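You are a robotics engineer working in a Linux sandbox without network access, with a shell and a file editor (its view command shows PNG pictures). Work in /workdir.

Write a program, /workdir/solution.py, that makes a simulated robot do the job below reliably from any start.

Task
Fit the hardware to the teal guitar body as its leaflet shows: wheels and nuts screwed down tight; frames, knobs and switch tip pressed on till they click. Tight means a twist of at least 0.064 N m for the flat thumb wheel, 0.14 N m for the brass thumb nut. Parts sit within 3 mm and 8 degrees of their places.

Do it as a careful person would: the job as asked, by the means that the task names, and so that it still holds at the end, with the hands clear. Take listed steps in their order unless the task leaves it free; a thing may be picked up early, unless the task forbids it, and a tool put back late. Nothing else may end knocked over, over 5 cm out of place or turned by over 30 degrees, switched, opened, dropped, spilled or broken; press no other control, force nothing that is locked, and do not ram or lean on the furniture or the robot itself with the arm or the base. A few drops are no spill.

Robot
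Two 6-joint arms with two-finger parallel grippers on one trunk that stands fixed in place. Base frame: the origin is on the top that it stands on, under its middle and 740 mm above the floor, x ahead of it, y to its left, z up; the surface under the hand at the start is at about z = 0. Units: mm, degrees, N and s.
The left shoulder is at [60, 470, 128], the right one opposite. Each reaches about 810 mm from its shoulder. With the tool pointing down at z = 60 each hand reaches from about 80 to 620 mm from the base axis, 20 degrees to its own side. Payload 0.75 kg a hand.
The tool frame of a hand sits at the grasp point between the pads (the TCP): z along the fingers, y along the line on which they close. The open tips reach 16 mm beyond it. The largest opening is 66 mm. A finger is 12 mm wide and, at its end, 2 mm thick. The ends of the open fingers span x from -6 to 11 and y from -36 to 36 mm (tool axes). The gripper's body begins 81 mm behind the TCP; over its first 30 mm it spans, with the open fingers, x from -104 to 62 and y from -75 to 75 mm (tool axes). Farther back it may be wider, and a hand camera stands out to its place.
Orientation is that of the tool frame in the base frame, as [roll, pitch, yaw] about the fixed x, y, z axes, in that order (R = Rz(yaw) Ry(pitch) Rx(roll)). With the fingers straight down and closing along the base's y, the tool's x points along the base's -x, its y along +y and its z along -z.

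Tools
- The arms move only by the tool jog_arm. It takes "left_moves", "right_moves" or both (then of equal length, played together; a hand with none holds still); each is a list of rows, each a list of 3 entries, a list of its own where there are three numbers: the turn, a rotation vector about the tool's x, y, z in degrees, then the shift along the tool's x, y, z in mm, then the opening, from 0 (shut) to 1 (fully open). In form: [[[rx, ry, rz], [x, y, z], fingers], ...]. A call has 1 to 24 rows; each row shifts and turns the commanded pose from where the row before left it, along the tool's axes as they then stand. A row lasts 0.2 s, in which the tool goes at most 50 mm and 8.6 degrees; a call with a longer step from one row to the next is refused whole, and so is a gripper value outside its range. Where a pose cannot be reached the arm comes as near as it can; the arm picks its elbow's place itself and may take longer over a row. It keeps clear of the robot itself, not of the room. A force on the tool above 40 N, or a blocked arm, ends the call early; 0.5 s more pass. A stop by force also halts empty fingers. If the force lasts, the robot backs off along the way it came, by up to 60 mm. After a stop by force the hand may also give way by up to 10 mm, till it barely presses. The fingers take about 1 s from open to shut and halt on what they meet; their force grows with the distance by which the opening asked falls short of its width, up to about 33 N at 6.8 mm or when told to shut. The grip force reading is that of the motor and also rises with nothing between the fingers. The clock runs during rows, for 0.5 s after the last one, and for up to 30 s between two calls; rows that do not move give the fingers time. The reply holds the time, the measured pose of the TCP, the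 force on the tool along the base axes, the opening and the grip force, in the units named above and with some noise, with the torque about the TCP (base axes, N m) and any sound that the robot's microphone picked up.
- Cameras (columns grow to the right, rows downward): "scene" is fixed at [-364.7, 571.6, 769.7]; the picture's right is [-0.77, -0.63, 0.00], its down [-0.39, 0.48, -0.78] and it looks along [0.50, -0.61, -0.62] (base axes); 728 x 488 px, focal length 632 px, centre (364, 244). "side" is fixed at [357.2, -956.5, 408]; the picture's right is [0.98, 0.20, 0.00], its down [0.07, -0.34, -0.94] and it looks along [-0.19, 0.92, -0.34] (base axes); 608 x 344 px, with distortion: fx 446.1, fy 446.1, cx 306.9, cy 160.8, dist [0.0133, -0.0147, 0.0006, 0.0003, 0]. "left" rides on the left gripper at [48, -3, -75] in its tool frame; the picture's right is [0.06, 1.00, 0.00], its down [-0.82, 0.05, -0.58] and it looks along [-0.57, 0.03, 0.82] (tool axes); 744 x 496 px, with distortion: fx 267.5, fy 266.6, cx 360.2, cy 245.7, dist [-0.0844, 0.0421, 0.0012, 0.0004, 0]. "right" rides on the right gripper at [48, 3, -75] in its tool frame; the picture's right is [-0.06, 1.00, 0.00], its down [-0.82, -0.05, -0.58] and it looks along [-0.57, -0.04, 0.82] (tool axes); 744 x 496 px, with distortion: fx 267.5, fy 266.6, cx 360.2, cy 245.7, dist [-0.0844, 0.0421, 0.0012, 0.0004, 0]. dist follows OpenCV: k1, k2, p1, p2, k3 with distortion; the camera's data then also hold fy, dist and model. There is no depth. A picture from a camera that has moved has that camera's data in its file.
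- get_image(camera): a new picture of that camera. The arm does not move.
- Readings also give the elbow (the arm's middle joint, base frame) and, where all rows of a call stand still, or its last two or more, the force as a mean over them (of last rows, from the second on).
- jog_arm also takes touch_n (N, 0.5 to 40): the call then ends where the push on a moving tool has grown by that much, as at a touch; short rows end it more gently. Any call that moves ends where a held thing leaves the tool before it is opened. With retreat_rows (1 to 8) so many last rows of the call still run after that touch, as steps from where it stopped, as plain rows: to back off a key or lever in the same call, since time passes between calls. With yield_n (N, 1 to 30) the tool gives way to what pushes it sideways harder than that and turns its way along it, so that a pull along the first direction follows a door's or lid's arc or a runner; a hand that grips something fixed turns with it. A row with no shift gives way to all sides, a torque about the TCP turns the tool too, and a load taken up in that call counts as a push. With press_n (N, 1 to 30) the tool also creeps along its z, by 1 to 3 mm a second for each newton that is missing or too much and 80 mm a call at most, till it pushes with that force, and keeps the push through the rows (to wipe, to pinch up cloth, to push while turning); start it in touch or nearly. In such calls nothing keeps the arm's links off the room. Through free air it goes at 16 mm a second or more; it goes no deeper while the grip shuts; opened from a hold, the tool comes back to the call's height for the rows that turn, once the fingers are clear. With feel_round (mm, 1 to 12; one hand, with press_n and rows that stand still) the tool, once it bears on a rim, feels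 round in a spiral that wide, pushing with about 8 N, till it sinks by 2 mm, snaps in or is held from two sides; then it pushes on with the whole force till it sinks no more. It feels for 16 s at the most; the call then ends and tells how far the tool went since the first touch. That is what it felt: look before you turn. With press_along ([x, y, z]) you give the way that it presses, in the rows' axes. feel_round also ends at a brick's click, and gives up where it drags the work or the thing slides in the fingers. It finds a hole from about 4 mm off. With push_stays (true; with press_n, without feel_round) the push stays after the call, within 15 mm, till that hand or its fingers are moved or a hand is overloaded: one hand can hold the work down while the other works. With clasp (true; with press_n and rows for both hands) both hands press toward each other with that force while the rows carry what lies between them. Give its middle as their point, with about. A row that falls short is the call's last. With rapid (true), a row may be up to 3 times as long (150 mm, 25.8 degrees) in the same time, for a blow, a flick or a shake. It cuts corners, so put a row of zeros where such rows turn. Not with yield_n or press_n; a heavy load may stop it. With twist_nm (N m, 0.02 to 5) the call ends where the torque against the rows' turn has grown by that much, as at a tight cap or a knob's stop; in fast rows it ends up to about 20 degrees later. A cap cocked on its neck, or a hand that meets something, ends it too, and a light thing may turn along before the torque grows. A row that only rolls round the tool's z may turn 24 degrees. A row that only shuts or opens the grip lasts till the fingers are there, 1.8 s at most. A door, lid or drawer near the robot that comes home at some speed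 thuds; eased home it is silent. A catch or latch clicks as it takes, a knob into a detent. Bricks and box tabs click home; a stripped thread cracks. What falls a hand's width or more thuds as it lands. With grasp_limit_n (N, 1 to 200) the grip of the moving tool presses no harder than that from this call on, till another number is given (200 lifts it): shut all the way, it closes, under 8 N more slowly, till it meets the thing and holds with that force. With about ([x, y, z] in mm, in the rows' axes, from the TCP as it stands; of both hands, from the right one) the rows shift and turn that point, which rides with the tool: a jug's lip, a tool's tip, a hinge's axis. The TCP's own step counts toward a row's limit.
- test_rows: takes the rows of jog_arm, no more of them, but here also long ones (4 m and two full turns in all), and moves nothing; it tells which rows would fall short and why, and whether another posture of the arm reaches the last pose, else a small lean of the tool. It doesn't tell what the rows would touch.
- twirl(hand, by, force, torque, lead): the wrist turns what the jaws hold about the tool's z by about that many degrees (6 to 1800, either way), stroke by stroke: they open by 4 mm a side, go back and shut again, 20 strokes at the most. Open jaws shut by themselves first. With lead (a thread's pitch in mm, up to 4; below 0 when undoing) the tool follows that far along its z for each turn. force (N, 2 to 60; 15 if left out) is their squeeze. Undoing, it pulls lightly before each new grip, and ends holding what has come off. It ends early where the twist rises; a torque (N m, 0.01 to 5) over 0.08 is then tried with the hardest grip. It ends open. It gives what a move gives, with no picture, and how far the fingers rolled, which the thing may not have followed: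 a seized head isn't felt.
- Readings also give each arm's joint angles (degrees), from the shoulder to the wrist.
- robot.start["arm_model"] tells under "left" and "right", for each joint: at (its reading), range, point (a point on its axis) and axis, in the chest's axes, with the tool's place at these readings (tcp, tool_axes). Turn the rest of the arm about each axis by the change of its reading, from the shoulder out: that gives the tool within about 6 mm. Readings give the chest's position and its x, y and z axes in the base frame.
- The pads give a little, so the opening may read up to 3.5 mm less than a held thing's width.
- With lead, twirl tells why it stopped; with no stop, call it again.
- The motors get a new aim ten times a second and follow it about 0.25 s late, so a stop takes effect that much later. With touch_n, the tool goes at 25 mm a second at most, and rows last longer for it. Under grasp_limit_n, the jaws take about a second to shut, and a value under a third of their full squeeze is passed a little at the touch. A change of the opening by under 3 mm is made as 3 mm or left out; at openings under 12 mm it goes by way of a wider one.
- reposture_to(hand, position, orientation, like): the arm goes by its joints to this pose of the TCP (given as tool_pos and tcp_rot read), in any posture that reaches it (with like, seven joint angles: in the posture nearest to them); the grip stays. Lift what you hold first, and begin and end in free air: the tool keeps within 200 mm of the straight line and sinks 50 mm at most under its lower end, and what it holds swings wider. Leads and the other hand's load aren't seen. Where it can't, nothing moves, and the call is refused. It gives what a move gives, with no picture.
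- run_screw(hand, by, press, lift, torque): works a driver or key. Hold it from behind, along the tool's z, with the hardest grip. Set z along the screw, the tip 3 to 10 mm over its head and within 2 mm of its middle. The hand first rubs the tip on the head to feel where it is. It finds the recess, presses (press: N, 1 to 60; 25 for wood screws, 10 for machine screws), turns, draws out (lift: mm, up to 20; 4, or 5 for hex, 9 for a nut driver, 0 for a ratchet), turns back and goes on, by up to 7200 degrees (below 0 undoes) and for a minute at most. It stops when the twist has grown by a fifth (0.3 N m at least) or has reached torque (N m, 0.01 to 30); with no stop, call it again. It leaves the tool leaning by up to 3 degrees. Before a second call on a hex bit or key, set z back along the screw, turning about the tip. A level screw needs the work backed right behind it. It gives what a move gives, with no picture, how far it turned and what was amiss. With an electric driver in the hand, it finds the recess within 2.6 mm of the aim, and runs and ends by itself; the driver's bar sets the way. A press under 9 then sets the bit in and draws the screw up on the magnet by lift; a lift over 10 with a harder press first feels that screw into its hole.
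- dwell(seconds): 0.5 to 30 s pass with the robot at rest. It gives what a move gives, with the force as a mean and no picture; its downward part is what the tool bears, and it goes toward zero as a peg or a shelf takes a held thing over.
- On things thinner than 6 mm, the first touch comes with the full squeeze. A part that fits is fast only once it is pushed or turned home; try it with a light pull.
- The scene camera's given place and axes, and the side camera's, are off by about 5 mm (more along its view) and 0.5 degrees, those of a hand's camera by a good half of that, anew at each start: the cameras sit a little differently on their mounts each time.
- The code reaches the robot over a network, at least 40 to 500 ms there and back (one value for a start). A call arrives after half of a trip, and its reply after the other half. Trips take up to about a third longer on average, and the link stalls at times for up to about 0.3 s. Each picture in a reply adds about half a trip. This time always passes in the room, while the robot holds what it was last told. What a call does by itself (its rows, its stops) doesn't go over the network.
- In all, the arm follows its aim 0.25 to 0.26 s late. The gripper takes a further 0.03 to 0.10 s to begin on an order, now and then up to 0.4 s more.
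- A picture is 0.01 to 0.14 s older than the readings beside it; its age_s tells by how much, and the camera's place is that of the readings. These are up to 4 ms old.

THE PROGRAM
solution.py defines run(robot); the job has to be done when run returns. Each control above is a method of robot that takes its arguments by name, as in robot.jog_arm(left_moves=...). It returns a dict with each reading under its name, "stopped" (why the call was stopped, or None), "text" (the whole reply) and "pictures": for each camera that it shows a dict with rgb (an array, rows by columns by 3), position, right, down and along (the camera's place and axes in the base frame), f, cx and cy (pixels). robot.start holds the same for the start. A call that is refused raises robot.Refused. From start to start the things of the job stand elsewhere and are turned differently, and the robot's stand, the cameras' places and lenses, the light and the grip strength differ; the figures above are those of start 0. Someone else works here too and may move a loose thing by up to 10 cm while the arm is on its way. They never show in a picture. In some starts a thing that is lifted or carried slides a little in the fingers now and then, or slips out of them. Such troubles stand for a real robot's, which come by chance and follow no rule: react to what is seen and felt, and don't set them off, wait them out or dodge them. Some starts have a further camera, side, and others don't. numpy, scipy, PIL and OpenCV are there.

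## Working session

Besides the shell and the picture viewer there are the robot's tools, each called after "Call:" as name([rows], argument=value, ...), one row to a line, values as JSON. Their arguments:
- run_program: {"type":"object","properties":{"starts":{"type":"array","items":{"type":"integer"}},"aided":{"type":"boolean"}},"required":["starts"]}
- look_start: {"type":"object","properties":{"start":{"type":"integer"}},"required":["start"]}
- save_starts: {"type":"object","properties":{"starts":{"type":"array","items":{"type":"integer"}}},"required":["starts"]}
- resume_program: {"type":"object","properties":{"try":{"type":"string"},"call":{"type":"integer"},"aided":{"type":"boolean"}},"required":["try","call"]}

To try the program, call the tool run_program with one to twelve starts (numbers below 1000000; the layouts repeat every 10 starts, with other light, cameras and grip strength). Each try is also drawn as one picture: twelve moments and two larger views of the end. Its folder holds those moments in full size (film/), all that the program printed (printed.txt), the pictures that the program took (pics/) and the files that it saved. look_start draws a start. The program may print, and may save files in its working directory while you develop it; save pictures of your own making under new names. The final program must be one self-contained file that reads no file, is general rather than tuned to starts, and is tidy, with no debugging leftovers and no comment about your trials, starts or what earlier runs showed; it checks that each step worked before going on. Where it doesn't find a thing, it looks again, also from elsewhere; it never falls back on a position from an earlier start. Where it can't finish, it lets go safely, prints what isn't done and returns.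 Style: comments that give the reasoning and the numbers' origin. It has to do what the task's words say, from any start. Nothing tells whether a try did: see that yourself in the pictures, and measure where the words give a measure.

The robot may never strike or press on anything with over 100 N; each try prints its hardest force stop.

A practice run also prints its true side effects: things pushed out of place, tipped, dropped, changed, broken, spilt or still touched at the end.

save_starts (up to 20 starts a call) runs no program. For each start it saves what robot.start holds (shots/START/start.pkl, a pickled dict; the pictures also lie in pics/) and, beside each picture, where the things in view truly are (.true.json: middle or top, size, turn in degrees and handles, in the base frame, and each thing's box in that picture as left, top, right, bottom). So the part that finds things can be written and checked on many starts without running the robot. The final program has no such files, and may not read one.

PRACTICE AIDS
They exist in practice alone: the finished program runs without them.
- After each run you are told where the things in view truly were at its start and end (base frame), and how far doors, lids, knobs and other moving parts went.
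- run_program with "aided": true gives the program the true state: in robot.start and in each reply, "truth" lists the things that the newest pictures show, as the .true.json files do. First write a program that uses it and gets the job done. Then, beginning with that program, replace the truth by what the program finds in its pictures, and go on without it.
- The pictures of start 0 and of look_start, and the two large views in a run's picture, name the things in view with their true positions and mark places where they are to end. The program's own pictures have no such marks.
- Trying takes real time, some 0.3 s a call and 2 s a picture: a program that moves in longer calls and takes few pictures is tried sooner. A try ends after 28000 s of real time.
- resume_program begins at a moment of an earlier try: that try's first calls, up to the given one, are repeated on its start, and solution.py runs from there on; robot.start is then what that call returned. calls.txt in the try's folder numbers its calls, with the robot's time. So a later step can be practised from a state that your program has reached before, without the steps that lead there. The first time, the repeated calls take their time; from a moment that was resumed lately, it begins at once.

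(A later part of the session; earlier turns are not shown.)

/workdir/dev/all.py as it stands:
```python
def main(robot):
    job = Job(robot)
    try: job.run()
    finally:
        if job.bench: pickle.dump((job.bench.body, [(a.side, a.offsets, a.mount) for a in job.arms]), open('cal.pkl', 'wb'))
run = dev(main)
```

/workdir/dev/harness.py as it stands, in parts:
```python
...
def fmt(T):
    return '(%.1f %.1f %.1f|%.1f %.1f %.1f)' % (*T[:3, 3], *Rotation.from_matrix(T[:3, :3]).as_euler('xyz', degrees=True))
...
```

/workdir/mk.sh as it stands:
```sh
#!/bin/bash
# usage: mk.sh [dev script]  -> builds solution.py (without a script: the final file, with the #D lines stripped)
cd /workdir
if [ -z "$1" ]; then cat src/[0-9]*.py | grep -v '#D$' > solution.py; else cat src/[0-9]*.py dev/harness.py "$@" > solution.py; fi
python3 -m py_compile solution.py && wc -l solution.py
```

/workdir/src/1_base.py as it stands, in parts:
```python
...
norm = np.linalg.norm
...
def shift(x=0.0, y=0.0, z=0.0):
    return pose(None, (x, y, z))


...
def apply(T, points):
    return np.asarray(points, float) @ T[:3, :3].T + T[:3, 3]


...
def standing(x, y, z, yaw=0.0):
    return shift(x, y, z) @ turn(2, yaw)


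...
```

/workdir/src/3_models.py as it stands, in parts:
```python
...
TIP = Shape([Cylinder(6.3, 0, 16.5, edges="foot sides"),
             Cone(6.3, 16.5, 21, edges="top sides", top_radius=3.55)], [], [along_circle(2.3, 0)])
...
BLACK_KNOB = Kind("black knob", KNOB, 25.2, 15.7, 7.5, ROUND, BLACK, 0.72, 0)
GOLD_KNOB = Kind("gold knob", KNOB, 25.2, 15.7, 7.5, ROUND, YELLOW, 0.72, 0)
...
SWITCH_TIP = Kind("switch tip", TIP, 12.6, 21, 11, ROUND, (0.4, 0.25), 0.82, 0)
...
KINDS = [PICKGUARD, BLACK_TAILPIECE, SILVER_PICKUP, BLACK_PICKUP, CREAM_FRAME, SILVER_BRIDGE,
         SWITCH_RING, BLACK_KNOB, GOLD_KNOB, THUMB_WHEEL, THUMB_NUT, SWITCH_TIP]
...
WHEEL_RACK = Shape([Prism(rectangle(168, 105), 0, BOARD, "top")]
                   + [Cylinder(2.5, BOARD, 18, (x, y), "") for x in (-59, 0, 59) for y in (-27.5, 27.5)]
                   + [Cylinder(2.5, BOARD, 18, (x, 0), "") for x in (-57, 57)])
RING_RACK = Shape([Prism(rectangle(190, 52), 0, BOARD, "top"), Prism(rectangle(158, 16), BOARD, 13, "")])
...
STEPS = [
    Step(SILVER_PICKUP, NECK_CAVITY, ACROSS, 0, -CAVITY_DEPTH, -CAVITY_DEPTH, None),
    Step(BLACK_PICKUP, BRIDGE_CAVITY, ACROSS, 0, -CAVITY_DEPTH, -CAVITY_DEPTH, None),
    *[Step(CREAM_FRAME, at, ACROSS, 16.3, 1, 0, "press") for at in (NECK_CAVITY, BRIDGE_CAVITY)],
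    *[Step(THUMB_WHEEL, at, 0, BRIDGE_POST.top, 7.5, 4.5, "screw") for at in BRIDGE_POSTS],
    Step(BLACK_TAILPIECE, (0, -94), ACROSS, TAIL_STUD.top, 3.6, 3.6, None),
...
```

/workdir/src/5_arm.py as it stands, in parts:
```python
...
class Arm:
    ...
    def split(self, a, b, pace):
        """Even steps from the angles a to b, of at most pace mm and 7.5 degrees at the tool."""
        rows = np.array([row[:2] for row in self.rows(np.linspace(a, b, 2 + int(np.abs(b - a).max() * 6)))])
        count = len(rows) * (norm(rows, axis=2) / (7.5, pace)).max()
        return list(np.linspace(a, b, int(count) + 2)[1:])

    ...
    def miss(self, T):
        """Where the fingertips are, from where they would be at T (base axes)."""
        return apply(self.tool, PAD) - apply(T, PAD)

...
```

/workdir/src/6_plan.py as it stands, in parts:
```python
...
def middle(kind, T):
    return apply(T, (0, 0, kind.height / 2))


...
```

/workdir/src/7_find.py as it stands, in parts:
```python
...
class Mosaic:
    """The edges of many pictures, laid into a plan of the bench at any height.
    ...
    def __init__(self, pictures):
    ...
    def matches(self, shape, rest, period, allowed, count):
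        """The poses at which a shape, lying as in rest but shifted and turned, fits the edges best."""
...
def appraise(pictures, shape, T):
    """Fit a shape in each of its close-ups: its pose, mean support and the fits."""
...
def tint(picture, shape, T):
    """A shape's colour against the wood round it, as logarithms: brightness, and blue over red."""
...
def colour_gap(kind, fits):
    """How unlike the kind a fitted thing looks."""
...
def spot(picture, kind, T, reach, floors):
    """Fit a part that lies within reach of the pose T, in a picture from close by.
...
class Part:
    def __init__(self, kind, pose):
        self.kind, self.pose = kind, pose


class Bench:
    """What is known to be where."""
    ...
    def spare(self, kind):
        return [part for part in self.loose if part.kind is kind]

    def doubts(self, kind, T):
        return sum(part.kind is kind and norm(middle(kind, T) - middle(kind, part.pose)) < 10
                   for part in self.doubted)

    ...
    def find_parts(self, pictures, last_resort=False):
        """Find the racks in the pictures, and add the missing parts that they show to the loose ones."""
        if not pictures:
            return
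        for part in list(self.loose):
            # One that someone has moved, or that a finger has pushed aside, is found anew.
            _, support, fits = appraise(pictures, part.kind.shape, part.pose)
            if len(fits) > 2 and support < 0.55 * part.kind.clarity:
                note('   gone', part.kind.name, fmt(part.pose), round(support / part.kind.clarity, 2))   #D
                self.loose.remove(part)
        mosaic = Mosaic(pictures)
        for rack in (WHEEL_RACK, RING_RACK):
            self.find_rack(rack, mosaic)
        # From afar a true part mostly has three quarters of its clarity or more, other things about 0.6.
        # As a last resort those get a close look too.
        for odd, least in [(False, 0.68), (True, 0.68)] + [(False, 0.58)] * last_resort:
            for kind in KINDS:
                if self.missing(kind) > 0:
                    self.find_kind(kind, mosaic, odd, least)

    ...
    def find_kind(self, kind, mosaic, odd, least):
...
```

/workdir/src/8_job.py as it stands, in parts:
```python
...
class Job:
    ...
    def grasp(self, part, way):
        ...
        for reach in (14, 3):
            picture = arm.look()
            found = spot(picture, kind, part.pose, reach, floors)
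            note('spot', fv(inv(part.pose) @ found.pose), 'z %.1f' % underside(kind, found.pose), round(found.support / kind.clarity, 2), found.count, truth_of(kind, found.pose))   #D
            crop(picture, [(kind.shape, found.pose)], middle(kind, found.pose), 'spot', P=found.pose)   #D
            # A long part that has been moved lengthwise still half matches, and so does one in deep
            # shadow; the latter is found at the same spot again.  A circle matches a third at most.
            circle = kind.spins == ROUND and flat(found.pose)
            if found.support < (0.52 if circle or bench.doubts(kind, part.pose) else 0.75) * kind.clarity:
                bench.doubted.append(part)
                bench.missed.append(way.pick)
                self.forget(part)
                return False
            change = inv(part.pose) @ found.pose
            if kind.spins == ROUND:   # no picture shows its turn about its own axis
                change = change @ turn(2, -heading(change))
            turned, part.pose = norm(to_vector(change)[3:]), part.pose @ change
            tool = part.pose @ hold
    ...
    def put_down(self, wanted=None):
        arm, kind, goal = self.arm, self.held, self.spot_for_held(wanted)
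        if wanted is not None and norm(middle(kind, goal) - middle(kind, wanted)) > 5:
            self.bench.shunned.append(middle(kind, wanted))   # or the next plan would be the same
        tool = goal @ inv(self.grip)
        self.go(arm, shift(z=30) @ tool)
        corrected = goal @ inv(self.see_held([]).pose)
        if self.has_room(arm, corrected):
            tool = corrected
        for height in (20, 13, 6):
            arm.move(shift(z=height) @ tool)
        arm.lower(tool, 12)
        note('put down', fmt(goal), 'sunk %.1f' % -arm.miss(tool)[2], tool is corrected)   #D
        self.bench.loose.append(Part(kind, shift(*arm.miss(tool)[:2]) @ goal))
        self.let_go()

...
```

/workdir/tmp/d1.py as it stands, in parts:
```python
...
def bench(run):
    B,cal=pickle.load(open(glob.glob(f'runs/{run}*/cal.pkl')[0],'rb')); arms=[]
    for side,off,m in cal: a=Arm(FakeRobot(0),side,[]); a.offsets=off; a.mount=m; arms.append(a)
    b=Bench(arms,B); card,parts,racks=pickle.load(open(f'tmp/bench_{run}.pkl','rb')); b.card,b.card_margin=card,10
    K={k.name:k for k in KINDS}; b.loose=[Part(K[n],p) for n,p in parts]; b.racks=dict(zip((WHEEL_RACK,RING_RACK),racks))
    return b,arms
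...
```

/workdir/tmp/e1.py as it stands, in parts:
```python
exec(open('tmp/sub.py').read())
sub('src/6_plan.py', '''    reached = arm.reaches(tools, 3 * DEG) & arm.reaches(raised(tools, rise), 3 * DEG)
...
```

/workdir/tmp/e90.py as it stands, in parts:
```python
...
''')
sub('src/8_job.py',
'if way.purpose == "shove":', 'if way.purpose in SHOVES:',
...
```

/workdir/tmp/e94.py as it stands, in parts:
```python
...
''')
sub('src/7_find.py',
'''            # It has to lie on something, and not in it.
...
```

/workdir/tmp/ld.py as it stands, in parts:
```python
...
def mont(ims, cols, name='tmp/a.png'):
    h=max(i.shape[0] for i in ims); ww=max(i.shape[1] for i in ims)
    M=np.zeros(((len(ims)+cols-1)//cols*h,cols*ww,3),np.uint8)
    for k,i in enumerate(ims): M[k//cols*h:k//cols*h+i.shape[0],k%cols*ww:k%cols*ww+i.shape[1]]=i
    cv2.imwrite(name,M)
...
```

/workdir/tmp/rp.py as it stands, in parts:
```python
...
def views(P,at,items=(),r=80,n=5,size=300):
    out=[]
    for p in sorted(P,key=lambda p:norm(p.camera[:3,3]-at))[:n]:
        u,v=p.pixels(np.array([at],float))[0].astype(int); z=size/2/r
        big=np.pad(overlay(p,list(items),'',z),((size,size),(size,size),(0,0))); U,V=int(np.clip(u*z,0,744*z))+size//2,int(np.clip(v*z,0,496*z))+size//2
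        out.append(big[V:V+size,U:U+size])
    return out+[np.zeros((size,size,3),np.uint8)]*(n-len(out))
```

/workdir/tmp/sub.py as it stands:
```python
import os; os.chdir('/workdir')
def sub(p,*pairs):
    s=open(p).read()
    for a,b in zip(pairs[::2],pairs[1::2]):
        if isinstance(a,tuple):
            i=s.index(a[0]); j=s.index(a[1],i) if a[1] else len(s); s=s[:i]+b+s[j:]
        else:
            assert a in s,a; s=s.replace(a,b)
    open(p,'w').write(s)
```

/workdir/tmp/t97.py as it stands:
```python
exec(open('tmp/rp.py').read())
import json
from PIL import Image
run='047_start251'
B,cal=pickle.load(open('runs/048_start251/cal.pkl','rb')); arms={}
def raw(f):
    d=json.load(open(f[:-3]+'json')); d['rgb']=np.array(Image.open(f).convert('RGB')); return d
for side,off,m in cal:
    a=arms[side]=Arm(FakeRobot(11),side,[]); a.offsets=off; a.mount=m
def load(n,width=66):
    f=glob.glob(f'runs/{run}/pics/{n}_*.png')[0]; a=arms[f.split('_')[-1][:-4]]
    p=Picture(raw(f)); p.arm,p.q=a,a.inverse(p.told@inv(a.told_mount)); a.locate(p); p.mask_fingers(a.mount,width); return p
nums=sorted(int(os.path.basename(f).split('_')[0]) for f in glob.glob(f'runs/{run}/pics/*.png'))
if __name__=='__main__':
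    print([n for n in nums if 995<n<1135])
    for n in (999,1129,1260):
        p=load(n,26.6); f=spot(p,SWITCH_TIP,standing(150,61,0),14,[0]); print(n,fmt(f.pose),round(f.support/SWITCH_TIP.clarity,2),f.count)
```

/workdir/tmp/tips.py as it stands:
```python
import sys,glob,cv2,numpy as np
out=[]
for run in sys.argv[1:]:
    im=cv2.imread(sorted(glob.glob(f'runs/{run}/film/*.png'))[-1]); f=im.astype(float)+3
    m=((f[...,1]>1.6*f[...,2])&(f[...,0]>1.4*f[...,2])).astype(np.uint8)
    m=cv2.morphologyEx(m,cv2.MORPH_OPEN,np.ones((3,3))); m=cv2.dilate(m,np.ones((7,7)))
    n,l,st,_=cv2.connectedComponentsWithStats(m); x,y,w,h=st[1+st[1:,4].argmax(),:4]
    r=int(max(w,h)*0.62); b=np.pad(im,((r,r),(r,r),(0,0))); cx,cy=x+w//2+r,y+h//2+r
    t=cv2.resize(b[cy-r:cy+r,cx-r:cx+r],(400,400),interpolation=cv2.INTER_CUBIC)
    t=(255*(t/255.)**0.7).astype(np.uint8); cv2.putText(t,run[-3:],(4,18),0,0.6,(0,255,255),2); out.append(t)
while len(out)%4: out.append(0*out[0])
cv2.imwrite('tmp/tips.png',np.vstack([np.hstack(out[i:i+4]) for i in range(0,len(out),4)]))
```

```bash
cd /workdir && cat > tmp/t98.py <<'EOF'
exec(open('tmp/t97.py').read().split("if __name__")[0])
exec(open('tmp/d1.py').read().split("if __name__")[0].split('\n',1)[1])
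K={k.name:k for k in KINDS}
ims=[]
for n in (1058,1190,1323):
    p=load(n,26.6); f=spot(p,SWITCH_TIP,standing(150,61,0),14,[0]); print(n,fmt(f.pose),round(f.support/SWITCH_TIP.clarity,2),f.count)
    ims+=views([p],middle(SWITCH_TIP,f.pose),[(TIP,f.pose)],r=45,n=1)+views([p],middle(SWITCH_TIP,f.pose),[],r=45,n=1)
mont([(255*(i/255.)**0.7).astype(np.uint8) for i in ims],6)
b=Bench(list(arms.values()),B); b.done=STEPS[:12]; b.card_margin=10; b.card=standing(*apply(B,(190,60,0))[:2],0)
for k in (BLACK_KNOB,GOLD_KNOB): b.loose+=[Part(k,standing(600,-500,0))]*2
b.find_rack=lambda *a:None; b.racks={WHEEL_RACK:standing(400,-350,0),RING_RACK:standing(440,300,0)}
b.fallen[SWITCH_TIP]=[np.array([150,61,10.])]
note=lambda *a:print(*a)
for pics in ((1061,1064,1068,1071,1074),(1061,1064,1068,1071,1074,1077,1080,1083,1086,1089)):
    P=[load(n) for n in pics]; m=Mosaic(P)
    for odd in (False,True):
        b.find_kind(SWITCH_TIP,m,odd,0.68); print(odd,[fmt(p.pose) for p in b.spare(SWITCH_TIP)]); b.loose=[p for p in b.loose if p.kind is not SWITCH_TIP]
    print('matches',[fmt(T) for T in m.matches(TIP,np.eye(4),0,lambda at:np.ones(len(at),bool),10)])
    T,s,fits=appraise(P,TIP,standing(150,61,0)); print('true',fmt(T),s/SWITCH_TIP.clarity,[round(f.support,2) for _,f in fits],colour_gap(SWITCH_TIP,fits),[np.round(tint(p,TIP,f.pose),2) for p,f in fits])
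EOF
python3 tmp/t98.py; sed -n 154,235p src/4_vision.py
```

```text
1058 (149.2 60.5 0.1|0.0 0.0 -0.0) 0.42 49
1190 (149.4 59.7 -0.1|0.0 0.0 0.0) 0.48 48
1323 (149.8 59.2 0.0|0.0 0.0 -0.0) 1.11 45
   cand switch tip (69.0 -189.7 6.3|90.0 -0.0 -121.1) 0.73 5.65 0.0 1
False []
True []
matches ['(149.0 60.2 0.0|0.0 0.0 0.0)', '(243.5 -113.8 0.0|0.0 0.0 0.0)', '(266.0 -58.3 0.0|0.0 0.0 0.0)', '(297.5 -4.3 0.0|0.0 0.0 0.0)', '(264.5 -71.8 0.0|0.0 0.0 0.0)', '(330.5 -98.8 0.0|0.0 0.0 0.0)', '(63.5 -170.8 0.0|0.0 0.0 0.0)', '(27.5 40.7 0.0|0.0 0.0 0.0)', '(360.5 -94.3 0.0|0.0 0.0 0.0)', '(50.0 -191.8 0.0|0.0 0.0 0.0)']
true (149.2 60.0 -0.0|-0.0 -0.0 0.0) 0.6338472609974536 [np.float64(0.36), np.float64(0.48), np.float64(0.51), np.float64(0.73)] 0.1152868 [array([0.26, 0.14], dtype=float32), array([0.18, 0.13], dtype=float32), array([-0.01,  0.14], dtype=float32), array([1.05, 0.48], dtype=float32)]
   cand switch tip (-19.0 -75.0 6.3|90.0 -0.0 -167.8) 0.81 0.5 0.0 1
   cand switch tip (69.0 -189.9 6.3|90.0 0.0 -121.1) 0.69 5.7 0.0 1
False ['(-19.0 -75.0 6.3|90.0 -0.0 -167.8)']
True []
matches ['(149.0 60.0 0.0|0.0 0.0 0.0)', '(368.0 -124.5 0.0|0.0 0.0 0.0)', '(-13.0 -76.5 0.0|0.0 0.0 0.0)', '(-13.0 -61.5 0.0|0.0 0.0 0.0)', '(266.0 -58.5 0.0|0.0 0.0 0.0)', '(413.0 37.5 0.0|0.0 0.0 0.0)', '(380.0 -124.5 0.0|0.0 0.0 0.0)', '(141.5 -246.0 0.0|0.0 0.0 0.0)', '(410.0 -64.5 0.0|0.0 0.0 0.0)', '(243.5 -112.5 0.0|0.0 0.0 0.0)']
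true (149.2 59.8 -0.0|-0.1 -0.1 0.0) 0.5965444204514614 [np.float64(0.75), np.float64(0.36), np.float64(0.36), np.float64(0.48)] 0.09580895 [array([1.68, 0.58], dtype=float32), array([0.26, 0.14], dtype=float32), array([0.25, 0.15], dtype=float32), array([0.18, 0.13], dtype=float32)]
Fit = namedtuple("Fit", "pose support count information")


def visible_edges(picture, shape, T, others=()):
    """The shape's edge points (its own axes) that the picture can show, with their directions.

    others are (shape, pose) of things that may stand in the way.
    """
    eye = picture.camera[:3, 3]
    points, directions = shape.contour(apply(inv(T), eye))
    seen = apply(inv(picture.camera) @ T, points)
    keep = (seen[:, 2] > 15) & picture.shows(picture.project(seen))
    points, directions = points[keep], directions[keep]
    for other, place in others:
        keep = ~other.hides(apply(inv(place) @ T, points), apply(inv(place), eye), 1.2)
        points, directions = points[keep], directions[keep]
    return points, directions


def fit(pictures, shape, start, spread, others=(), reaches=(4, 3, 2, 1.5), pivot=None, prior=None):
    """Move a shape from the pose start till its edges lie on the edges in the pictures.

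    spread is the doubt (3 shifts, 3 turns) in the pose prior, in the axes of pivot.  Support
    is the share of the shape's visible edge points that found an edge within a pixel.
    """
    prior = start if prior is None else prior
    pivot = prior if pivot is None else pivot
    T, weights = start, 1 / np.asarray(spread, float) ** 2
    for reach in reaches:
        jacobians, misses, trusts = [np.zeros((0, 6))], [np.zeros(0)], [np.zeros(0)]
        for picture in pictures:
            points, directions = visible_edges(picture, shape, T, others)
            to_camera = inv(picture.camera) @ T
            seen = apply(to_camera, points)
            uv, normals = picture.across(seen, directions @ to_camera[:3, :3].T)
            miss, contrast = picture.find_edges(uv, normals, reach)
            axes = (inv(picture.camera) @ pivot)[:3, :3].T
            rate = np.stack([((picture.project(seen + 0.01 * a) - uv) * normals).sum(1)
                             for a in axes], 1) / 0.01
            jacobians.append(np.c_[rate, np.cross(apply(inv(pivot) @ T, points), rate)])
            misses.append(miss)
            trusts.append((contrast > EDGE_MIN) * contrast / (contrast + 0.04))
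        J, miss, trust = np.vstack(jacobians), np.concatenate(misses), np.concatenate(trusts)
        moved, step = to_vector(inv(pivot) @ T @ inv(prior) @ pivot), np.zeros(6)
        for _ in range(4):
            # Neighbouring points err alike, so each counts as good to 1 px only.
            w = trust / (1 + ((miss - J @ step) / (0.35 * reach)) ** 2)
            information = J.T @ (w[:, None] * J)
            step = np.linalg.solve(information + np.diag(weights), J.T @ (w * miss) - weights * moved)
        T = pivot @ from_vector(step) @ inv(pivot) @ T
    hits = (trust > 0) & (np.abs(miss - J @ step) < 1.0)
    return Fit(T, hits.sum() / max(len(hits), 1), len(hits), information)


def grid(*ranges):
    """All combinations of steps, from (half width, step) for each axis."""
    axes = [np.arange(-int(half / step), int(half / step) + 1) * step for half, step in ranges]
    return np.stack(np.meshgrid(*axes, indexing="ij"), -1).reshape(-1, len(axes))


def search(pictures, shape, poses, offsets, blur=1.0, keep=3):
    """The best distinct placements among the poses shifted by the offsets (base axes)."""
    fields = [cv2.GaussianBlur(picture.edge_field, (0, 0), blur) for picture in pictures]
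    found = []
    for T in poses:
        score = np.zeros(len(offsets))
        for picture, field in zip(pictures, fields):
            points, directions = shape.contour(apply(inv(T), picture.camera[:3, 3]))
            every = max(1, len(points) // 70)
            to_camera = inv(picture.camera) @ T
            seen = apply(to_camera, points[::every])
            _, n = picture.across(seen, directions[::every] @ to_camera[:3, :3].T)
            uv = picture.project(seen[None] + (offsets @ picture.camera[:3, :3])[:, None])
            wanted = np.c_[n[:, 0] ** 2 - n[:, 1] ** 2, 2 * n[:, 0] * n[:, 1]]
            score += (lookup(field, uv) * wanted).sum(2).mean(1)
        for _ in range(keep):
            best = score.argmax()
            found.append((score[best], shift(*offsets[best]) @ T))
            score[norm(offsets - offsets[best], axis=1) < 3] = -1
    chosen = []
    for _, T in sorted(found, key=lambda f: -f[0]):
        steps = [to_vector(inv(other) @ T) for other in chosen]
```

View /workdir/tmp/a.png

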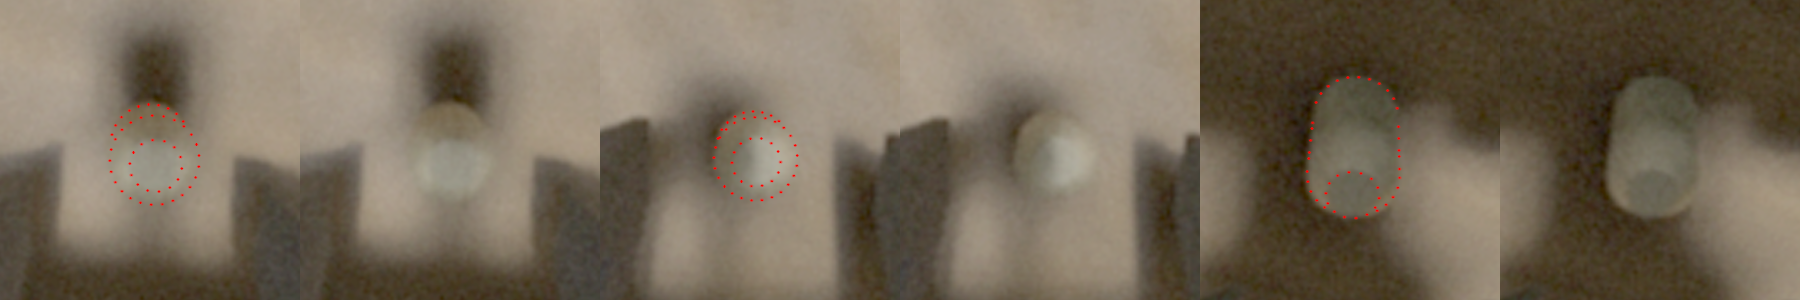

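```bash
cd /workdir && cat > tmp/e2.py <<'EOF'
exec(open('tmp/sub.py').read())
sub('src/7_find.py', '''    def __init__(self, kind, pose):
        self.kind, self.pose = kind, pose
''', '''    def __init__(self, kind, pose, handled=False):
        self.kind, self.pose = kind, pose
        self.handled = handled   # whether a hand has put it there
''', '''[(False, 0.58)] * last_resort:''', '''[(False, 0.58), (True, 0.58)] * last_resort:''')
sub('src/8_job.py', '''            if found.support < (0.52 if circle or bench.doubts(kind, part.pose) else 0.75) * kind.clarity:
''', '''            least = 0.52 if circle or bench.doubts(kind, part.pose) else 0.75
            if circle and part.handled and norm((found.pose - part.pose)[:2, 3]) < 5:
                least = 0.35   # the tip may be as pale as the wood, but it stands where it was put
            if found.support < least * kind.clarity:
''', '''Part(kind, shift(*arm.miss(tool)[:2]) @ goal))''', '''Part(kind, shift(*arm.miss(tool)[:2]) @ goal, handled=True))''')
EOF
python3 tmp/e2.py; ./mk.sh dev/all.py; diff -r old/src_final_c src
```

```text
2748 solution.py
diff -r old/src_final_c/6_plan.py src/6_plan.py
106c106,108
<     reached = arm.reaches(tools, 3 * DEG) & arm.reaches(raised(tools, rise), 3 * DEG)
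---
>     # The first joint decides whether a part by the trunk can be had at all, so it keeps the least margin.
>     margin = np.array([1.5, 3, 3, 3, 3, 3]) * DEG
>     reached = arm.reaches(tools, margin) & arm.reaches(raised(tools, rise), margin)
diff -r old/src_final_c/7_find.py src/7_find.py
384c384
<     def __init__(self, kind, pose):
---
>     def __init__(self, kind, pose, handled=False):
385a386
>         self.handled = handled   # whether a hand has put it there
486c487
<         for odd, least in [(False, 0.68), (True, 0.68)] + [(False, 0.58)] * last_resort:
---
>         for odd, least in [(False, 0.68), (True, 0.68)] + [(False, 0.58), (True, 0.58)] * last_resort:
diff -r old/src_final_c/8_job.py src/8_job.py
213c213,216
<             if found.support < (0.52 if circle or bench.doubts(kind, part.pose) else 0.75) * kind.clarity:
---
>             least = 0.52 if circle or bench.doubts(kind, part.pose) else 0.75
>             if circle and part.handled and norm((found.pose - part.pose)[:2, 3]) < 5:
>                 least = 0.35   # the tip may be as pale as the wood, but it stands where it was put
>             if found.support < least * kind.clarity:
325c328
<         self.bench.loose.append(Part(kind, shift(*arm.miss(tool)[:2]) @ goal))
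---
>         self.bench.loose.append(Part(kind, shift(*arm.miss(tool)[:2]) @ goal, handled=True))
```

Call:
run_program(starts=[243,261,262,263,266,267,268,269])

```text
start 243: the program ran to its end; ended at 1755 s after 1318 calls; force stops 0; side effects: none; picture: runs/050_start243/film.png
truly, at the start (base frame, mm): silver pickup middle [136.0, 221.0, 17.0], turned -84.0 degrees; black pickup middle [259.0, 302.0, 17.0], turned -7.0 degrees; silver bridge middle [537.0, -322.0, 7.0], turned -69.0 degrees; black tailpiece middle [242.0, -353.0, 6.0], turned -96.0 degrees; black switch ring middle [434.0, 235.0, 16.0], turned -93.0 degrees; white pickguard middle [438.0, 340.0, 16.0], turned -93.0 degrees; cream pickup frame middle [345.0, 242.0, 5.0], turned -91.0 degrees; cream pickup frame middle [566.0, 279.0, 5.0], turned 84.0 degrees; flat thumb wheel middle [365.0, -305.0, 15.0], turned -90.0 degrees; brass thumb nut middle [283.0, -399.0, 6.0], turned 103.0 degrees; flat thumb wheel middle [420.0, -305.0, 15.0], turned -90.0 degrees; brass thumb nut middle [231.0, -453.0, 6.0], turned 74.0 degrees; gold guitar knob middle [133.0, -142.0, 8.0], turned 61.0 degrees; gold guitar knob middle [291.0, -302.0, 8.0], turned -88.0 degrees; black guitar knob middle [9.0, -281.0, 8.0], turned -73.0 degrees; black guitar knob middle [36.0, -175.0, 8.0], turned -143.0 degrees
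truly, at the end (base frame, mm): silver pickup middle [338.0, 27.0, 41.0], turned -91.0 degrees; black pickup middle [337.0, -59.0, 41.0], turned -90.0 degrees; silver bridge middle [336.0, -106.0, 59.0], turned -92.0 degrees; black tailpiece middle [335.0, -154.0, 51.0], turned -91.0 degrees; black switch ring middle [429.0, 96.0, 44.0], turned -22.0 degrees; white pickguard middle [263.0, 42.0, 51.0], turned -92.0 degrees; cream pickup frame middle [337.0, -59.0, 47.0], turned 91.0 degrees; cream pickup frame middle [338.0, 26.0, 47.0], turned 89.0 degrees; flat thumb wheel middle [373.0, -106.0, 49.0], turned -68.0 degrees; brass thumb nut middle [295.0, -153.0, 63.0], turned 127.0 degrees; flat thumb wheel middle [299.0, -105.0, 49.0], turned -51.0 degrees; brass thumb nut middle [377.0, -154.0, 63.0], turned 94.0 degrees; gold guitar knob middle [226.0, -94.0, 52.0], turned 149.0 degrees; gold guitar knob middle [247.0, -48.0, 52.0], turned -59.0 degrees; black guitar knob middle [252.0, -188.0, 52.0], turned -28.0 degrees; black guitar knob middle [229.0, -143.0, 52.0], turned -96.0 degrees

start 261: the program ran to its end; ended at 1623 s after 1132 calls; force stops 0; side effects: none; picture: runs/050_start261/film.png
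truly, at the start (base frame, mm): silver pickup middle [317.0, 229.0, 17.0], turned -28.0 degrees; black pickup middle [203.0, 268.0, 17.0], turned -9.0 degrees; silver bridge middle [135.0, -21.0, 7.0], turned 168.0 degrees; black tailpiece middle [255.0, -274.0, 6.0], turned -74.0 degrees; black switch ring middle [450.0, 240.0, 16.0], turned -90.0 degrees; white pickguard middle [449.0, 345.0, 16.0], turned -90.0 degrees; cream pickup frame middle [558.0, 315.0, 5.0], turned 170.0 degrees; cream pickup frame middle [294.0, 336.0, 5.0], turned -142.0 degrees; flat thumb wheel middle [355.0, -311.0, 15.0], turned -92.0 degrees; brass thumb nut middle [544.0, -247.0, 6.0], turned -36.0 degrees; flat thumb wheel middle [410.0, -313.0, 15.0], turned -92.0 degrees; brass thumb nut middle [72.0, -254.0, 6.0], turned 99.0 degrees; gold guitar knob middle [604.0, -350.0, 8.0], turned -155.0 degrees; gold guitar knob middle [47.0, -192.0, 8.0], turned -124.0 degrees; black guitar knob middle [133.0, -267.0, 8.0], turned -155.0 degrees; black guitar knob middle [521.0, -364.0, 8.0], turned -93.0 degrees
truly, at the end (base frame, mm): silver pickup middle [339.0, 28.0, 41.0], turned 90.0 degrees; black pickup middle [340.0, -58.0, 41.0], turned -89.0 degrees; silver bridge middle [339.0, -105.0, 59.0], turned -90.0 degrees; black tailpiece middle [339.0, -153.0, 51.0], turned -90.0 degrees; black switch ring middle [429.0, 98.0, 44.0], turned -44.0 degrees; white pickguard middle [264.0, 42.0, 51.0], turned -91.0 degrees; cream pickup frame middle [340.0, -58.0, 47.0], turned -88.0 degrees; cream pickup frame middle [340.0, 28.0, 47.0], turned -90.0 degrees; flat thumb wheel middle [377.0, -104.0, 49.0], turned -71.0 degrees; brass thumb nut middle [299.0, -152.0, 63.0],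 turned 42.0 degrees; flat thumb wheel middle [303.0, -104.0, 49.0], turned -51.0 degrees; brass thumb nut middle [381.0, -152.0, 63.0], turned 83.0 degrees; gold guitar knob middle [250.0, -48.0, 52.0], turned 70.0 degrees; gold guitar knob middle [230.0, -94.0, 52.0], turned -105.0 degrees; black guitar knob middle [257.0, -188.0, 52.0], turned -155.0 degrees; black guitar knob middle [233.0, -143.0, 52.0], turned -48.0 degrees

start 262: the program ran to its end; ended at 1626 s after 1153 calls; force stops 0; side effects: none; picture: runs/050_start262/film.png
truly, at the start (base frame, mm): silver pickup middle [120.0, 267.0, 17.0], turned -97.0 degrees; black pickup middle [390.0, 264.0, 17.0], turned 2.0 degrees; silver bridge middle [71.0, -316.0, 7.0], turned -71.0 degrees; black tailpiece middle [250.0, -329.0, 6.0], turned -86.0 degrees; black switch ring middle [496.0, 251.0, 16.0], turned -88.0 degrees; white pickguard middle [490.0, 356.0, 16.0], turned -88.0 degrees; cream pickup frame middle [109.0, -3.0, 5.0], turned -113.0 degrees; cream pickup frame middle [276.0, 237.0, 5.0], turned -67.0 degrees; flat thumb wheel middle [365.0, -305.0, 15.0], turned -90.0 degrees; brass thumb nut middle [328.0, -373.0, 6.0], turned 16.0 degrees; flat thumb wheel middle [420.0, -305.0, 15.0], turned -90.0 degrees; brass thumb nut middle [180.0, -263.0, 6.0], turned -74.0 degrees; gold guitar knob middle [520.0, -454.0, 8.0], turned 127.0 degrees; gold guitar knob middle [136.0, -186.0, 8.0], turned -154.0 degrees; black guitar knob middle [545.0, -349.0, 8.0], turned 35.0 degrees; black guitar knob middle [183.0, -383.0, 8.0], turned 148.0 degrees
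truly, at the end (base frame, mm): silver pickup middle [340.0, 27.0, 41.0], turned -90.0 degrees; black pickup middle [340.0, -58.0, 41.0], turned -89.0 degrees; silver bridge middle [339.0, -104.0, 59.0], turned -89.0 degrees; black tailpiece middle [340.0, -153.0, 51.0], turned -90.0 degrees; black switch ring middle [430.0, 99.0, 44.0], turned -43.0 degrees; white pickguard middle [264.0, 42.0, 51.0], turned -90.0 degrees; cream pickup frame middle [340.0, -58.0, 47.0], turned -88.0 degrees; cream pickup frame middle [340.0, 28.0, 47.0], turned -90.0 degrees; flat thumb wheel middle [303.0, -104.0, 49.0], turned -54.0 degrees; brass thumb nut middle [381.0, -152.0, 63.0], turned 51.0 degrees; flat thumb wheel middle [377.0, -104.0, 49.0], turned -66.0 degrees; brass thumb nut middle [299.0, -152.0, 63.0], turned -94.0 degrees; gold guitar knob middle [250.0, -48.0, 52.0], turned -158.0 degrees; gold guitar knob middle [230.0, -94.0, 52.0], turned -79.0 degrees; black guitar knob middle [233.0, -143.0, 52.0], turned 127.0 degrees; black guitar knob middle [257.0, -188.0, 52.0], turned 164.0 degrees

start 263: the program ran to its end; ended at 2293 s after 1310 calls; force stops 0; side effects: none; picture: runs/050_start263/film.png
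truly, at the start (base frame, mm): silver pickup middle [136.0, 221.0, 17.0], turned -84.0 degrees; black pickup middle [259.0, 302.0, 17.0], turned -7.0 degrees; silver bridge middle [537.0, -322.0, 7.0], turned -69.0 degrees; black tailpiece middle [242.0, -353.0, 6.0], turned -96.0 degrees; black switch ring middle [435.0, 235.0, 16.0], turned -93.0 degrees; white pickguard middle [438.0, 340.0, 16.0], turned -93.0 degrees; cream pickup frame middle [345.0, 242.0, 5.0], turned -91.0 degrees; cream pickup frame middle [566.0, 279.0, 5.0], turned 84.0 degrees; flat thumb wheel middle [365.0, -305.0, 15.0], turned -90.0 degrees; brass thumb nut middle [283.0, -399.0, 6.0], turned 103.0 degrees; flat thumb wheel middle [420.0, -305.0, 15.0], turned -90.0 degrees; brass thumb nut middle [231.0, -453.0, 6.0], turned 74.0 degrees; gold guitar knob middle [133.0, -142.0, 8.0], turned 61.0 degrees; gold guitar knob middle [291.0, -302.0, 8.0], turned -88.0 degrees; black guitar knob middle [9.0, -281.0, 8.0], turned -73.0 degrees; black guitar knob middle [36.0, -175.0, 8.0], turned -143.0 degrees
truly, at the end (base frame, mm): silver pickup middle [338.0, 27.0, 41.0], turned -90.0 degrees; black pickup middle [338.0, -59.0, 41.0], turned -89.0 degrees; silver bridge middle [337.0, -105.0, 59.0], turned -90.0 degrees; black tailpiece middle [336.0, -154.0, 51.0], turned -91.0 degrees; black switch ring middle [429.0, 96.0, 44.0], turned -54.0 degrees; white pickguard middle [263.0, 42.0, 51.0], turned -91.0 degrees; cream pickup frame middle [339.0, 27.0, 47.0], turned -91.0 degrees; cream pickup frame middle [338.0, -59.0, 47.0], turned 90.0 degrees; flat thumb wheel middle [375.0, -106.0, 49.0], turned -68.0 degrees; brass thumb nut middle [296.0, -153.0, 63.0], turned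 128.0 degrees; flat thumb wheel middle [301.0, -105.0, 49.0], turned -53.0 degrees; brass thumb nut middle [378.0, -154.0, 63.0], turned 94.0 degrees; gold guitar knob middle [228.0, -94.0, 52.0], turned 140.0 degrees; gold guitar knob middle [248.0, -49.0, 52.0], turned -59.0 degrees; black guitar knob middle [254.0, -189.0, 52.0], turned -46.0 degrees; black guitar knob middle [230.0, -143.0, 52.0], turned -103.0 degrees

start 266: the program ran to its end; ended at 1658 s after 1095 calls; force stops 0; side effects: none; picture: runs/050_start266/film.png
truly, at the start (base frame, mm): silver pickup middle [227.0, 370.0, 17.0], turned 91.0 degrees; black pickup middle [566.0, 330.0, 17.0], turned 13.0 degrees; silver bridge middle [89.0, -123.0, 7.0], turned 156.0 degrees; black tailpiece middle [322.0, -268.0, 6.0], turned -101.0 degrees; black switch ring middle [367.0, 238.0, 16.0], turned -116.0 degrees; white pickguard middle [411.0, 333.0, 16.0], turned -116.0 degrees; cream pickup frame middle [113.0, 111.0, 5.0], turned -130.0 degrees; cream pickup frame middle [69.0, 235.0, 5.0], turned -50.0 degrees; flat thumb wheel middle [362.0, -347.0, 15.0], turned -82.0 degrees; brass thumb nut middle [516.0, -291.0, 6.0], turned -20.0 degrees; flat thumb wheel middle [416.0, -339.0, 15.0], turned -82.0 degrees; brass thumb nut middle [557.0, -419.0, 6.0], turned -85.0 degrees; gold guitar knob middle [155.0, -223.0, 8.0], turned -96.0 degrees; gold guitar knob middle [285.0, -445.0, 8.0], turned -165.0 degrees; black guitar knob middle [27.0, -316.0, 8.0], turned 139.0 degrees; black guitar knob middle [267.0, -354.0, 8.0], turned -40.0 degrees
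truly, at the end (base frame, mm): silver pickup middle [339.0, 28.0, 41.0], turned 91.0 degrees; black pickup middle [339.0, -58.0, 41.0], turned 91.0 degrees; silver bridge middle [340.0, -105.0, 59.0], turned 90.0 degrees; black tailpiece middle [340.0, -153.0, 51.0], turned -90.0 degrees; black switch ring middle [429.0, 98.0, 44.0], turned -39.0 degrees; white pickguard middle [264.0, 43.0, 51.0], turned -91.0 degrees; cream pickup frame middle [340.0, -58.0, 47.0], turned 91.0 degrees; cream pickup frame middle [340.0, 28.0, 47.0], turned 91.0 degrees; flat thumb wheel middle [377.0, -104.0, 49.0], turned -67.0 degrees; brass thumb nut middle [381.0, -152.0, 63.0], turned 108.0 degrees; flat thumb wheel middle [303.0, -104.0, 49.0], turned -39.0 degrees; brass thumb nut middle [299.0, -152.0, 63.0], turned -28.0 degrees; gold guitar knob middle [250.0, -48.0, 52.0], turned -106.0 degrees; gold guitar knob middle [230.0, -94.0, 52.0], turned -163.0 degrees; black guitar knob middle [257.0, -188.0, 52.0], turned 165.0 degrees; black guitar knob middle [233.0, -143.0, 52.0], turned 33.0 degrees

start 267: the program ran to its end; ended at 1512 s after 1098 calls; force stops 0; side effects: none; picture: runs/050_start267/film.png
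truly, at the start (base frame, mm): silver pickup middle [244.0, 285.0, 17.0], turned -107.0 degrees; black pickup middle [29.0, 142.0, 17.0], turned -146.0 degrees; silver bridge middle [254.0, -284.0, 7.0], turned -100.0 degrees; black tailpiece middle [256.0, -332.0, 6.0], turned -89.0 degrees; black switch ring middle [453.0, 262.0, 16.0], turned -96.0 degrees; white pickguard middle [463.0, 366.0, 16.0], turned -96.0 degrees; cream pickup frame middle [352.0, 229.0, 5.0], turned -86.0 degrees; cream pickup frame middle [336.0, 323.0, 5.0], turned -174.0 degrees; flat thumb wheel middle [377.0, -333.0, 15.0], turned -80.0 degrees; brass thumb nut middle [72.0, -223.0, 6.0], turned 127.0 degrees; flat thumb wheel middle [432.0, -324.0, 15.0], turned -80.0 degrees; brass thumb nut middle [423.0, -446.0, 12.0], turned -120.0 degrees; gold guitar knob middle [546.0, -351.0, 8.0], turned -14.0 degrees; gold guitar knob middle [268.0, -444.0, 8.0], turned -33.0 degrees; black guitar knob middle [151.0, -120.0, 8.0], turned 11.0 degrees; black guitar knob middle [189.0, -380.0, 8.0], turned -100.0 degrees
truly, at the end (base frame, mm): silver pickup middle [337.0, 26.0, 41.0], turned -91.0 degrees; black pickup middle [336.0, -61.0, 41.0], turned 90.0 degrees; silver bridge middle [335.0, -107.0, 59.0], turned -90.0 degrees; black tailpiece middle [334.0, -156.0, 51.0], turned -91.0 degrees; black switch ring middle [429.0, 94.0, 44.0], turned -70.0 degrees; white pickguard middle [263.0, 41.0, 51.0], turned -91.0 degrees; cream pickup frame middle [338.0, 25.0, 47.0], turned -91.0 degrees; cream pickup frame middle [336.0, -61.0, 47.0], turned 90.0 degrees; flat thumb wheel middle [298.0, -106.0, 49.0], turned -52.0 degrees; brass thumb nut middle [376.0, -156.0, 63.0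], turned 141.0 degrees; flat thumb wheel middle [372.0, -108.0, 49.0], turned -69.0 degrees; brass thumb nut middle [294.0, -154.0, 63.0], turned -70.0 degrees; gold guitar knob middle [247.0, -49.0, 52.0], turned 61.0 degrees; gold guitar knob middle [226.0, -95.0, 52.0], turned 28.0 degrees; black guitar knob middle [228.0, -144.0, 52.0], turned 72.0 degrees; black guitar knob middle [251.0, -189.0, 52.0], turned -54.0 degrees

start 268: the program ran to its end; ended at 1558 s after 1096 calls; force stops 0; side effects: none; picture: runs/050_start268/film.png
truly, at the start (base frame, mm): silver pickup middle [96.0, 89.0, 17.0], turned -127.0 degrees; black pickup middle [95.0, 297.0, 17.0], turned -166.0 degrees; silver bridge middle [249.0, -443.0, 7.0], turned 172.0 degrees; black tailpiece middle [247.0, -293.0, 6.0], turned 143.0 degrees; black switch ring middle [516.0, 269.0, 16.0], turned -63.0 degrees; white pickguard middle [467.0, 361.0, 16.0], turned -63.0 degrees; cream pickup frame middle [262.0, 274.0, 5.0], turned -91.0 degrees; cream pickup frame middle [375.0, 327.0, 5.0], turned 6.0 degrees; flat thumb wheel middle [332.0, -317.0, 15.0], turned -87.0 degrees; brass thumb nut middle [519.0, -317.0, 6.0], turned 167.0 degrees; flat thumb wheel middle [387.0, -314.0, 15.0], turned -87.0 degrees; brass thumb nut middle [384.0, -447.0, 12.0], turned -165.0 degrees; gold guitar knob middle [27.0, -160.0, 8.0], turned 134.0 degrees; gold guitar knob middle [124.0, -153.0, 8.0], turned -51.0 degrees; black guitar knob middle [172.0, -267.0, 8.0], turned -52.0 degrees; black guitar knob middle [63.0, -291.0, 8.0], turned 115.0 degrees
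truly, at the end (base frame, mm): silver pickup middle [337.0, 25.0, 41.0], turned 89.0 degrees; black pickup middle [335.0, -61.0, 41.0], turned 90.0 degrees; silver bridge middle [333.0, -108.0, 59.0], turned 89.0 degrees; black tailpiece middle [332.0, -156.0, 51.0], turned 89.0 degrees; black switch ring middle [430.0, 93.0, 44.0], turned 129.0 degrees; white pickguard middle [262.0, 40.0, 51.0], turned -92.0 degrees; cream pickup frame middle [337.0, 25.0, 47.0], turned -91.0 degrees; cream pickup frame middle [335.0, -61.0, 47.0], turned -89.0 degrees; flat thumb wheel middle [297.0, -106.0, 49.0], turned -55.0 degrees; brass thumb nut middle [292.0, -154.0, 63.0], turned -164.0 degrees; flat thumb wheel middle [371.0, -108.0, 49.0], turned -67.0 degrees; brass thumb nut middle [374.0, -156.0, 63.0], turned -64.0 degrees; gold guitar knob middle [224.0, -95.0, 52.0], turned -168.0 degrees; gold guitar knob middle [246.0, -49.0, 52.0], turned 37.0 degrees; black guitar knob middle [226.0, -144.0, 52.0], turned -54.0 degrees; black guitar knob middle [249.0, -189.0, 52.0], turned 172.0 degrees

start 269: the program ran to its end; ended at 1462 s after 1131 calls; force stops 1, the hardest at 40 N; side effects: none; picture: runs/050_start269/film.png
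truly, at the start (base frame, mm): silver pickup middle [64.0, 274.0, 17.0], turned 21.0 degrees; black pickup middle [87.0, 90.0, 17.0], turned -35.0 degrees; silver bridge middle [501.0, -380.0, 7.0], turned 24.0 degrees; black tailpiece middle [116.0, -132.0, 6.0], turned 70.0 degrees; black switch ring middle [504.0, 257.0, 16.0], turned -111.0 degrees; white pickguard middle [540.0, 356.0, 16.0], turned -111.0 degrees; cream pickup frame middle [289.0, 254.0, 5.0], turned 94.0 degrees; cream pickup frame middle [240.0, 384.0, 5.0], turned 112.0 degrees; flat thumb wheel middle [334.0, -330.0, 15.0], turned -94.0 degrees; brass thumb nut middle [319.0, -426.0, 12.0], turned 142.0 degrees; flat thumb wheel middle [388.0, -333.0, 15.0], turned -94.0 degrees; brass thumb nut middle [386.0, -266.0, 6.0], turned -103.0 degrees; gold guitar knob middle [257.0, -292.0, 8.0], turned -178.0 degrees; gold guitar knob middle [303.0, -266.0, 8.0], turned -24.0 degrees; black guitar knob middle [478.0, -459.0, 8.0], turned -63.0 degrees; black guitar knob middle [140.0, -280.0, 8.0], turned -59.0 degrees
truly, at the end (base frame, mm): silver pickup middle [338.0, 25.0, 41.0], turned 90.0 degrees; black pickup middle [338.0, -60.0, 41.0], turned 90.0 degrees; silver bridge middle [338.0, -106.0, 59.0], turned 90.0 degrees; black tailpiece middle [337.0, -155.0, 51.0], turned 90.0 degrees; black switch ring middle [428.0, 95.0, 44.0], turned 157.0 degrees; white pickguard middle [263.0, 40.0, 51.0], turned -91.0 degrees; cream pickup frame middle [338.0, 26.0, 47.0], turned 90.0 degrees; cream pickup frame middle [338.0, -60.0, 47.0], turned -90.0 degrees; flat thumb wheel middle [301.0, -106.0, 49.0], turned -61.0 degrees; brass thumb nut middle [379.0, -155.0, 63.0], turned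 -132.0 degrees; flat thumb wheel middle [375.0, -107.0, 49.0], turned -68.0 degrees; brass thumb nut middle [297.0, -154.0, 63.0], turned -101.0 degrees; gold guitar knob middle [248.0, -50.0, 52.0], turned -164.0 degrees; gold guitar knob middle [228.0, -96.0, 52.0], turned -54.0 degrees; black guitar knob middle [231.0, -145.0, 52.0], turned -6.0 degrees; black guitar knob middle [254.0, -190.0, 52.0], turned -36.0 degrees
```

```bash
cd /workdir; cat runs/050_*/printed.txt; for r in runs/050_*; do echo "== $r"; grep -v '^\[[0-9]*\]    ' $r/notes.txt | grep 'TROUBLE\|seek\|=====' | awk '/=====/{s=$3" "$4" "$5; next} {print s" : "$0}' | cut -c1-170; done; python3 tmp/tips.py 050 2>&1 | tail -2
```

```text
== runs/050_start243
9 thumb nut : [623] TROUBLE it has not caught its thread
9 thumb nut : [639] TROUBLE it has turned in the fingers
10 switch ring : [798] TROUBLE it does not sit in its place
12 switch tip : [888] seek switch tip ['(280.1 -390.8 6.2|90.0 0.0 -165.8)'] 
12 switch tip : [906] seek switch tip ['(282.2 -389.9 6.2|90.0 -0.0 -152.4)'] 
12 switch tip : [1015] TROUBLE it did not go onto its place
12 switch tip : [1030] TROUBLE it has turned in the fingers
12 switch tip : [1062] TROUBLE it has slid off its place
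12 switch tip : [1084] TROUBLE it did not click
12 switch tip : [1101] TROUBLE it has turned in the fingers
== runs/050_start261
1 black pickup : [202] TROUBLE it did not go onto its place
7 bridge  : [520] seek bridge ['(142.1 -140.7 -0.8|0.1 0.0 6.9)'] 
8 thumb nut : [568] seek thumb nut ['(549.6 -243.4 0.0|0.1 -0.0 0.0)', '(-0.8 -246.0 0.1|-0.0 0.1 0.0)'] 
== runs/050_start262
12 switch tip : [897] seek switch tip ['(248.6 -279.2 6.2|90.0 -0.0 -106.4)'] 
== runs/050_start263
3 pickup frame : [253] seek pickup frame ['(581.4 356.0 1.2|-0.6 -0.3 83.5)'] 
9 thumb nut : [657] TROUBLE stopped in row 5 (right hand): the held thing left the tool
9 thumb nut : [676] seek thumb nut ['(221.6 -454.9 0.0|-0.0 0.1 -0.0)'] 
12 switch tip : [895] seek switch tip ['(279.8 -396.5 6.2|90.0 0.0 -166.2)'] 
12 switch tip : [970] TROUBLE it did not go onto its place
12 switch tip : [990] TROUBLE it did not go onto its place
12 switch tip : [1013] TROUBLE it has turned in the fingers
12 switch tip : [1043] TROUBLE it has turned in the fingers
12 switch tip : [1063] seek switch tip ['(498.3 361.1 6.2|89.9 -0.0 74.8)'] 
== runs/050_start266
1 black pickup : [196] TROUBLE it did not go onto its place
7 bridge  : [513] seek bridge ['(121.3 -185.4 -1.3|0.1 -0.1 128.3)'] 
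== runs/050_start267
1 black pickup : [202] seek black pickup ['(113.0 238.4 -0.3|0.2 -0.2 61.0)'] 
11 pickguard  : [836] TROUBLE it did not go onto its place
== runs/050_start268
0 silver pickup : [153] seek silver pickup ['(95.6 90.7 -1.8|-0.3 0.8 52.3)'] 
0 silver pickup : [168] TROUBLE stopped in row 1 (left hand): the held thing left the tool
0 silver pickup : [188] seek silver pickup ['(98.6 94.8 -1.8|-0.3 0.6 58.7)'] 
1 black pickup : [250] seek black pickup ['(139.4 299.8 -0.9|0.2 0.2 24.4)'] 
== runs/050_start269
0 silver pickup : [163] seek silver pickup ['(119.8 277.3 -1.9|-0.0 0.1 36.5)'] 
1 black pickup : [226] TROUBLE it did not go onto its place
3 pickup frame : [327] TROUBLE stopped in row 5 (left hand): the force on the tool passed its limit at 40 N (the readings are from after the stop)
10 switch ring : [840] TROUBLE it did not go onto its place
12 switch tip : [921] seek switch tip ['(137.2 -333.2 6.2|90.0 -0.0 103.7)'] 
                  ~~~~~~~~~~~~~~~~~~~~~~~~~~~~~~~~~~~~~~~~~~~^^^^
IndexError: list index out of range
```

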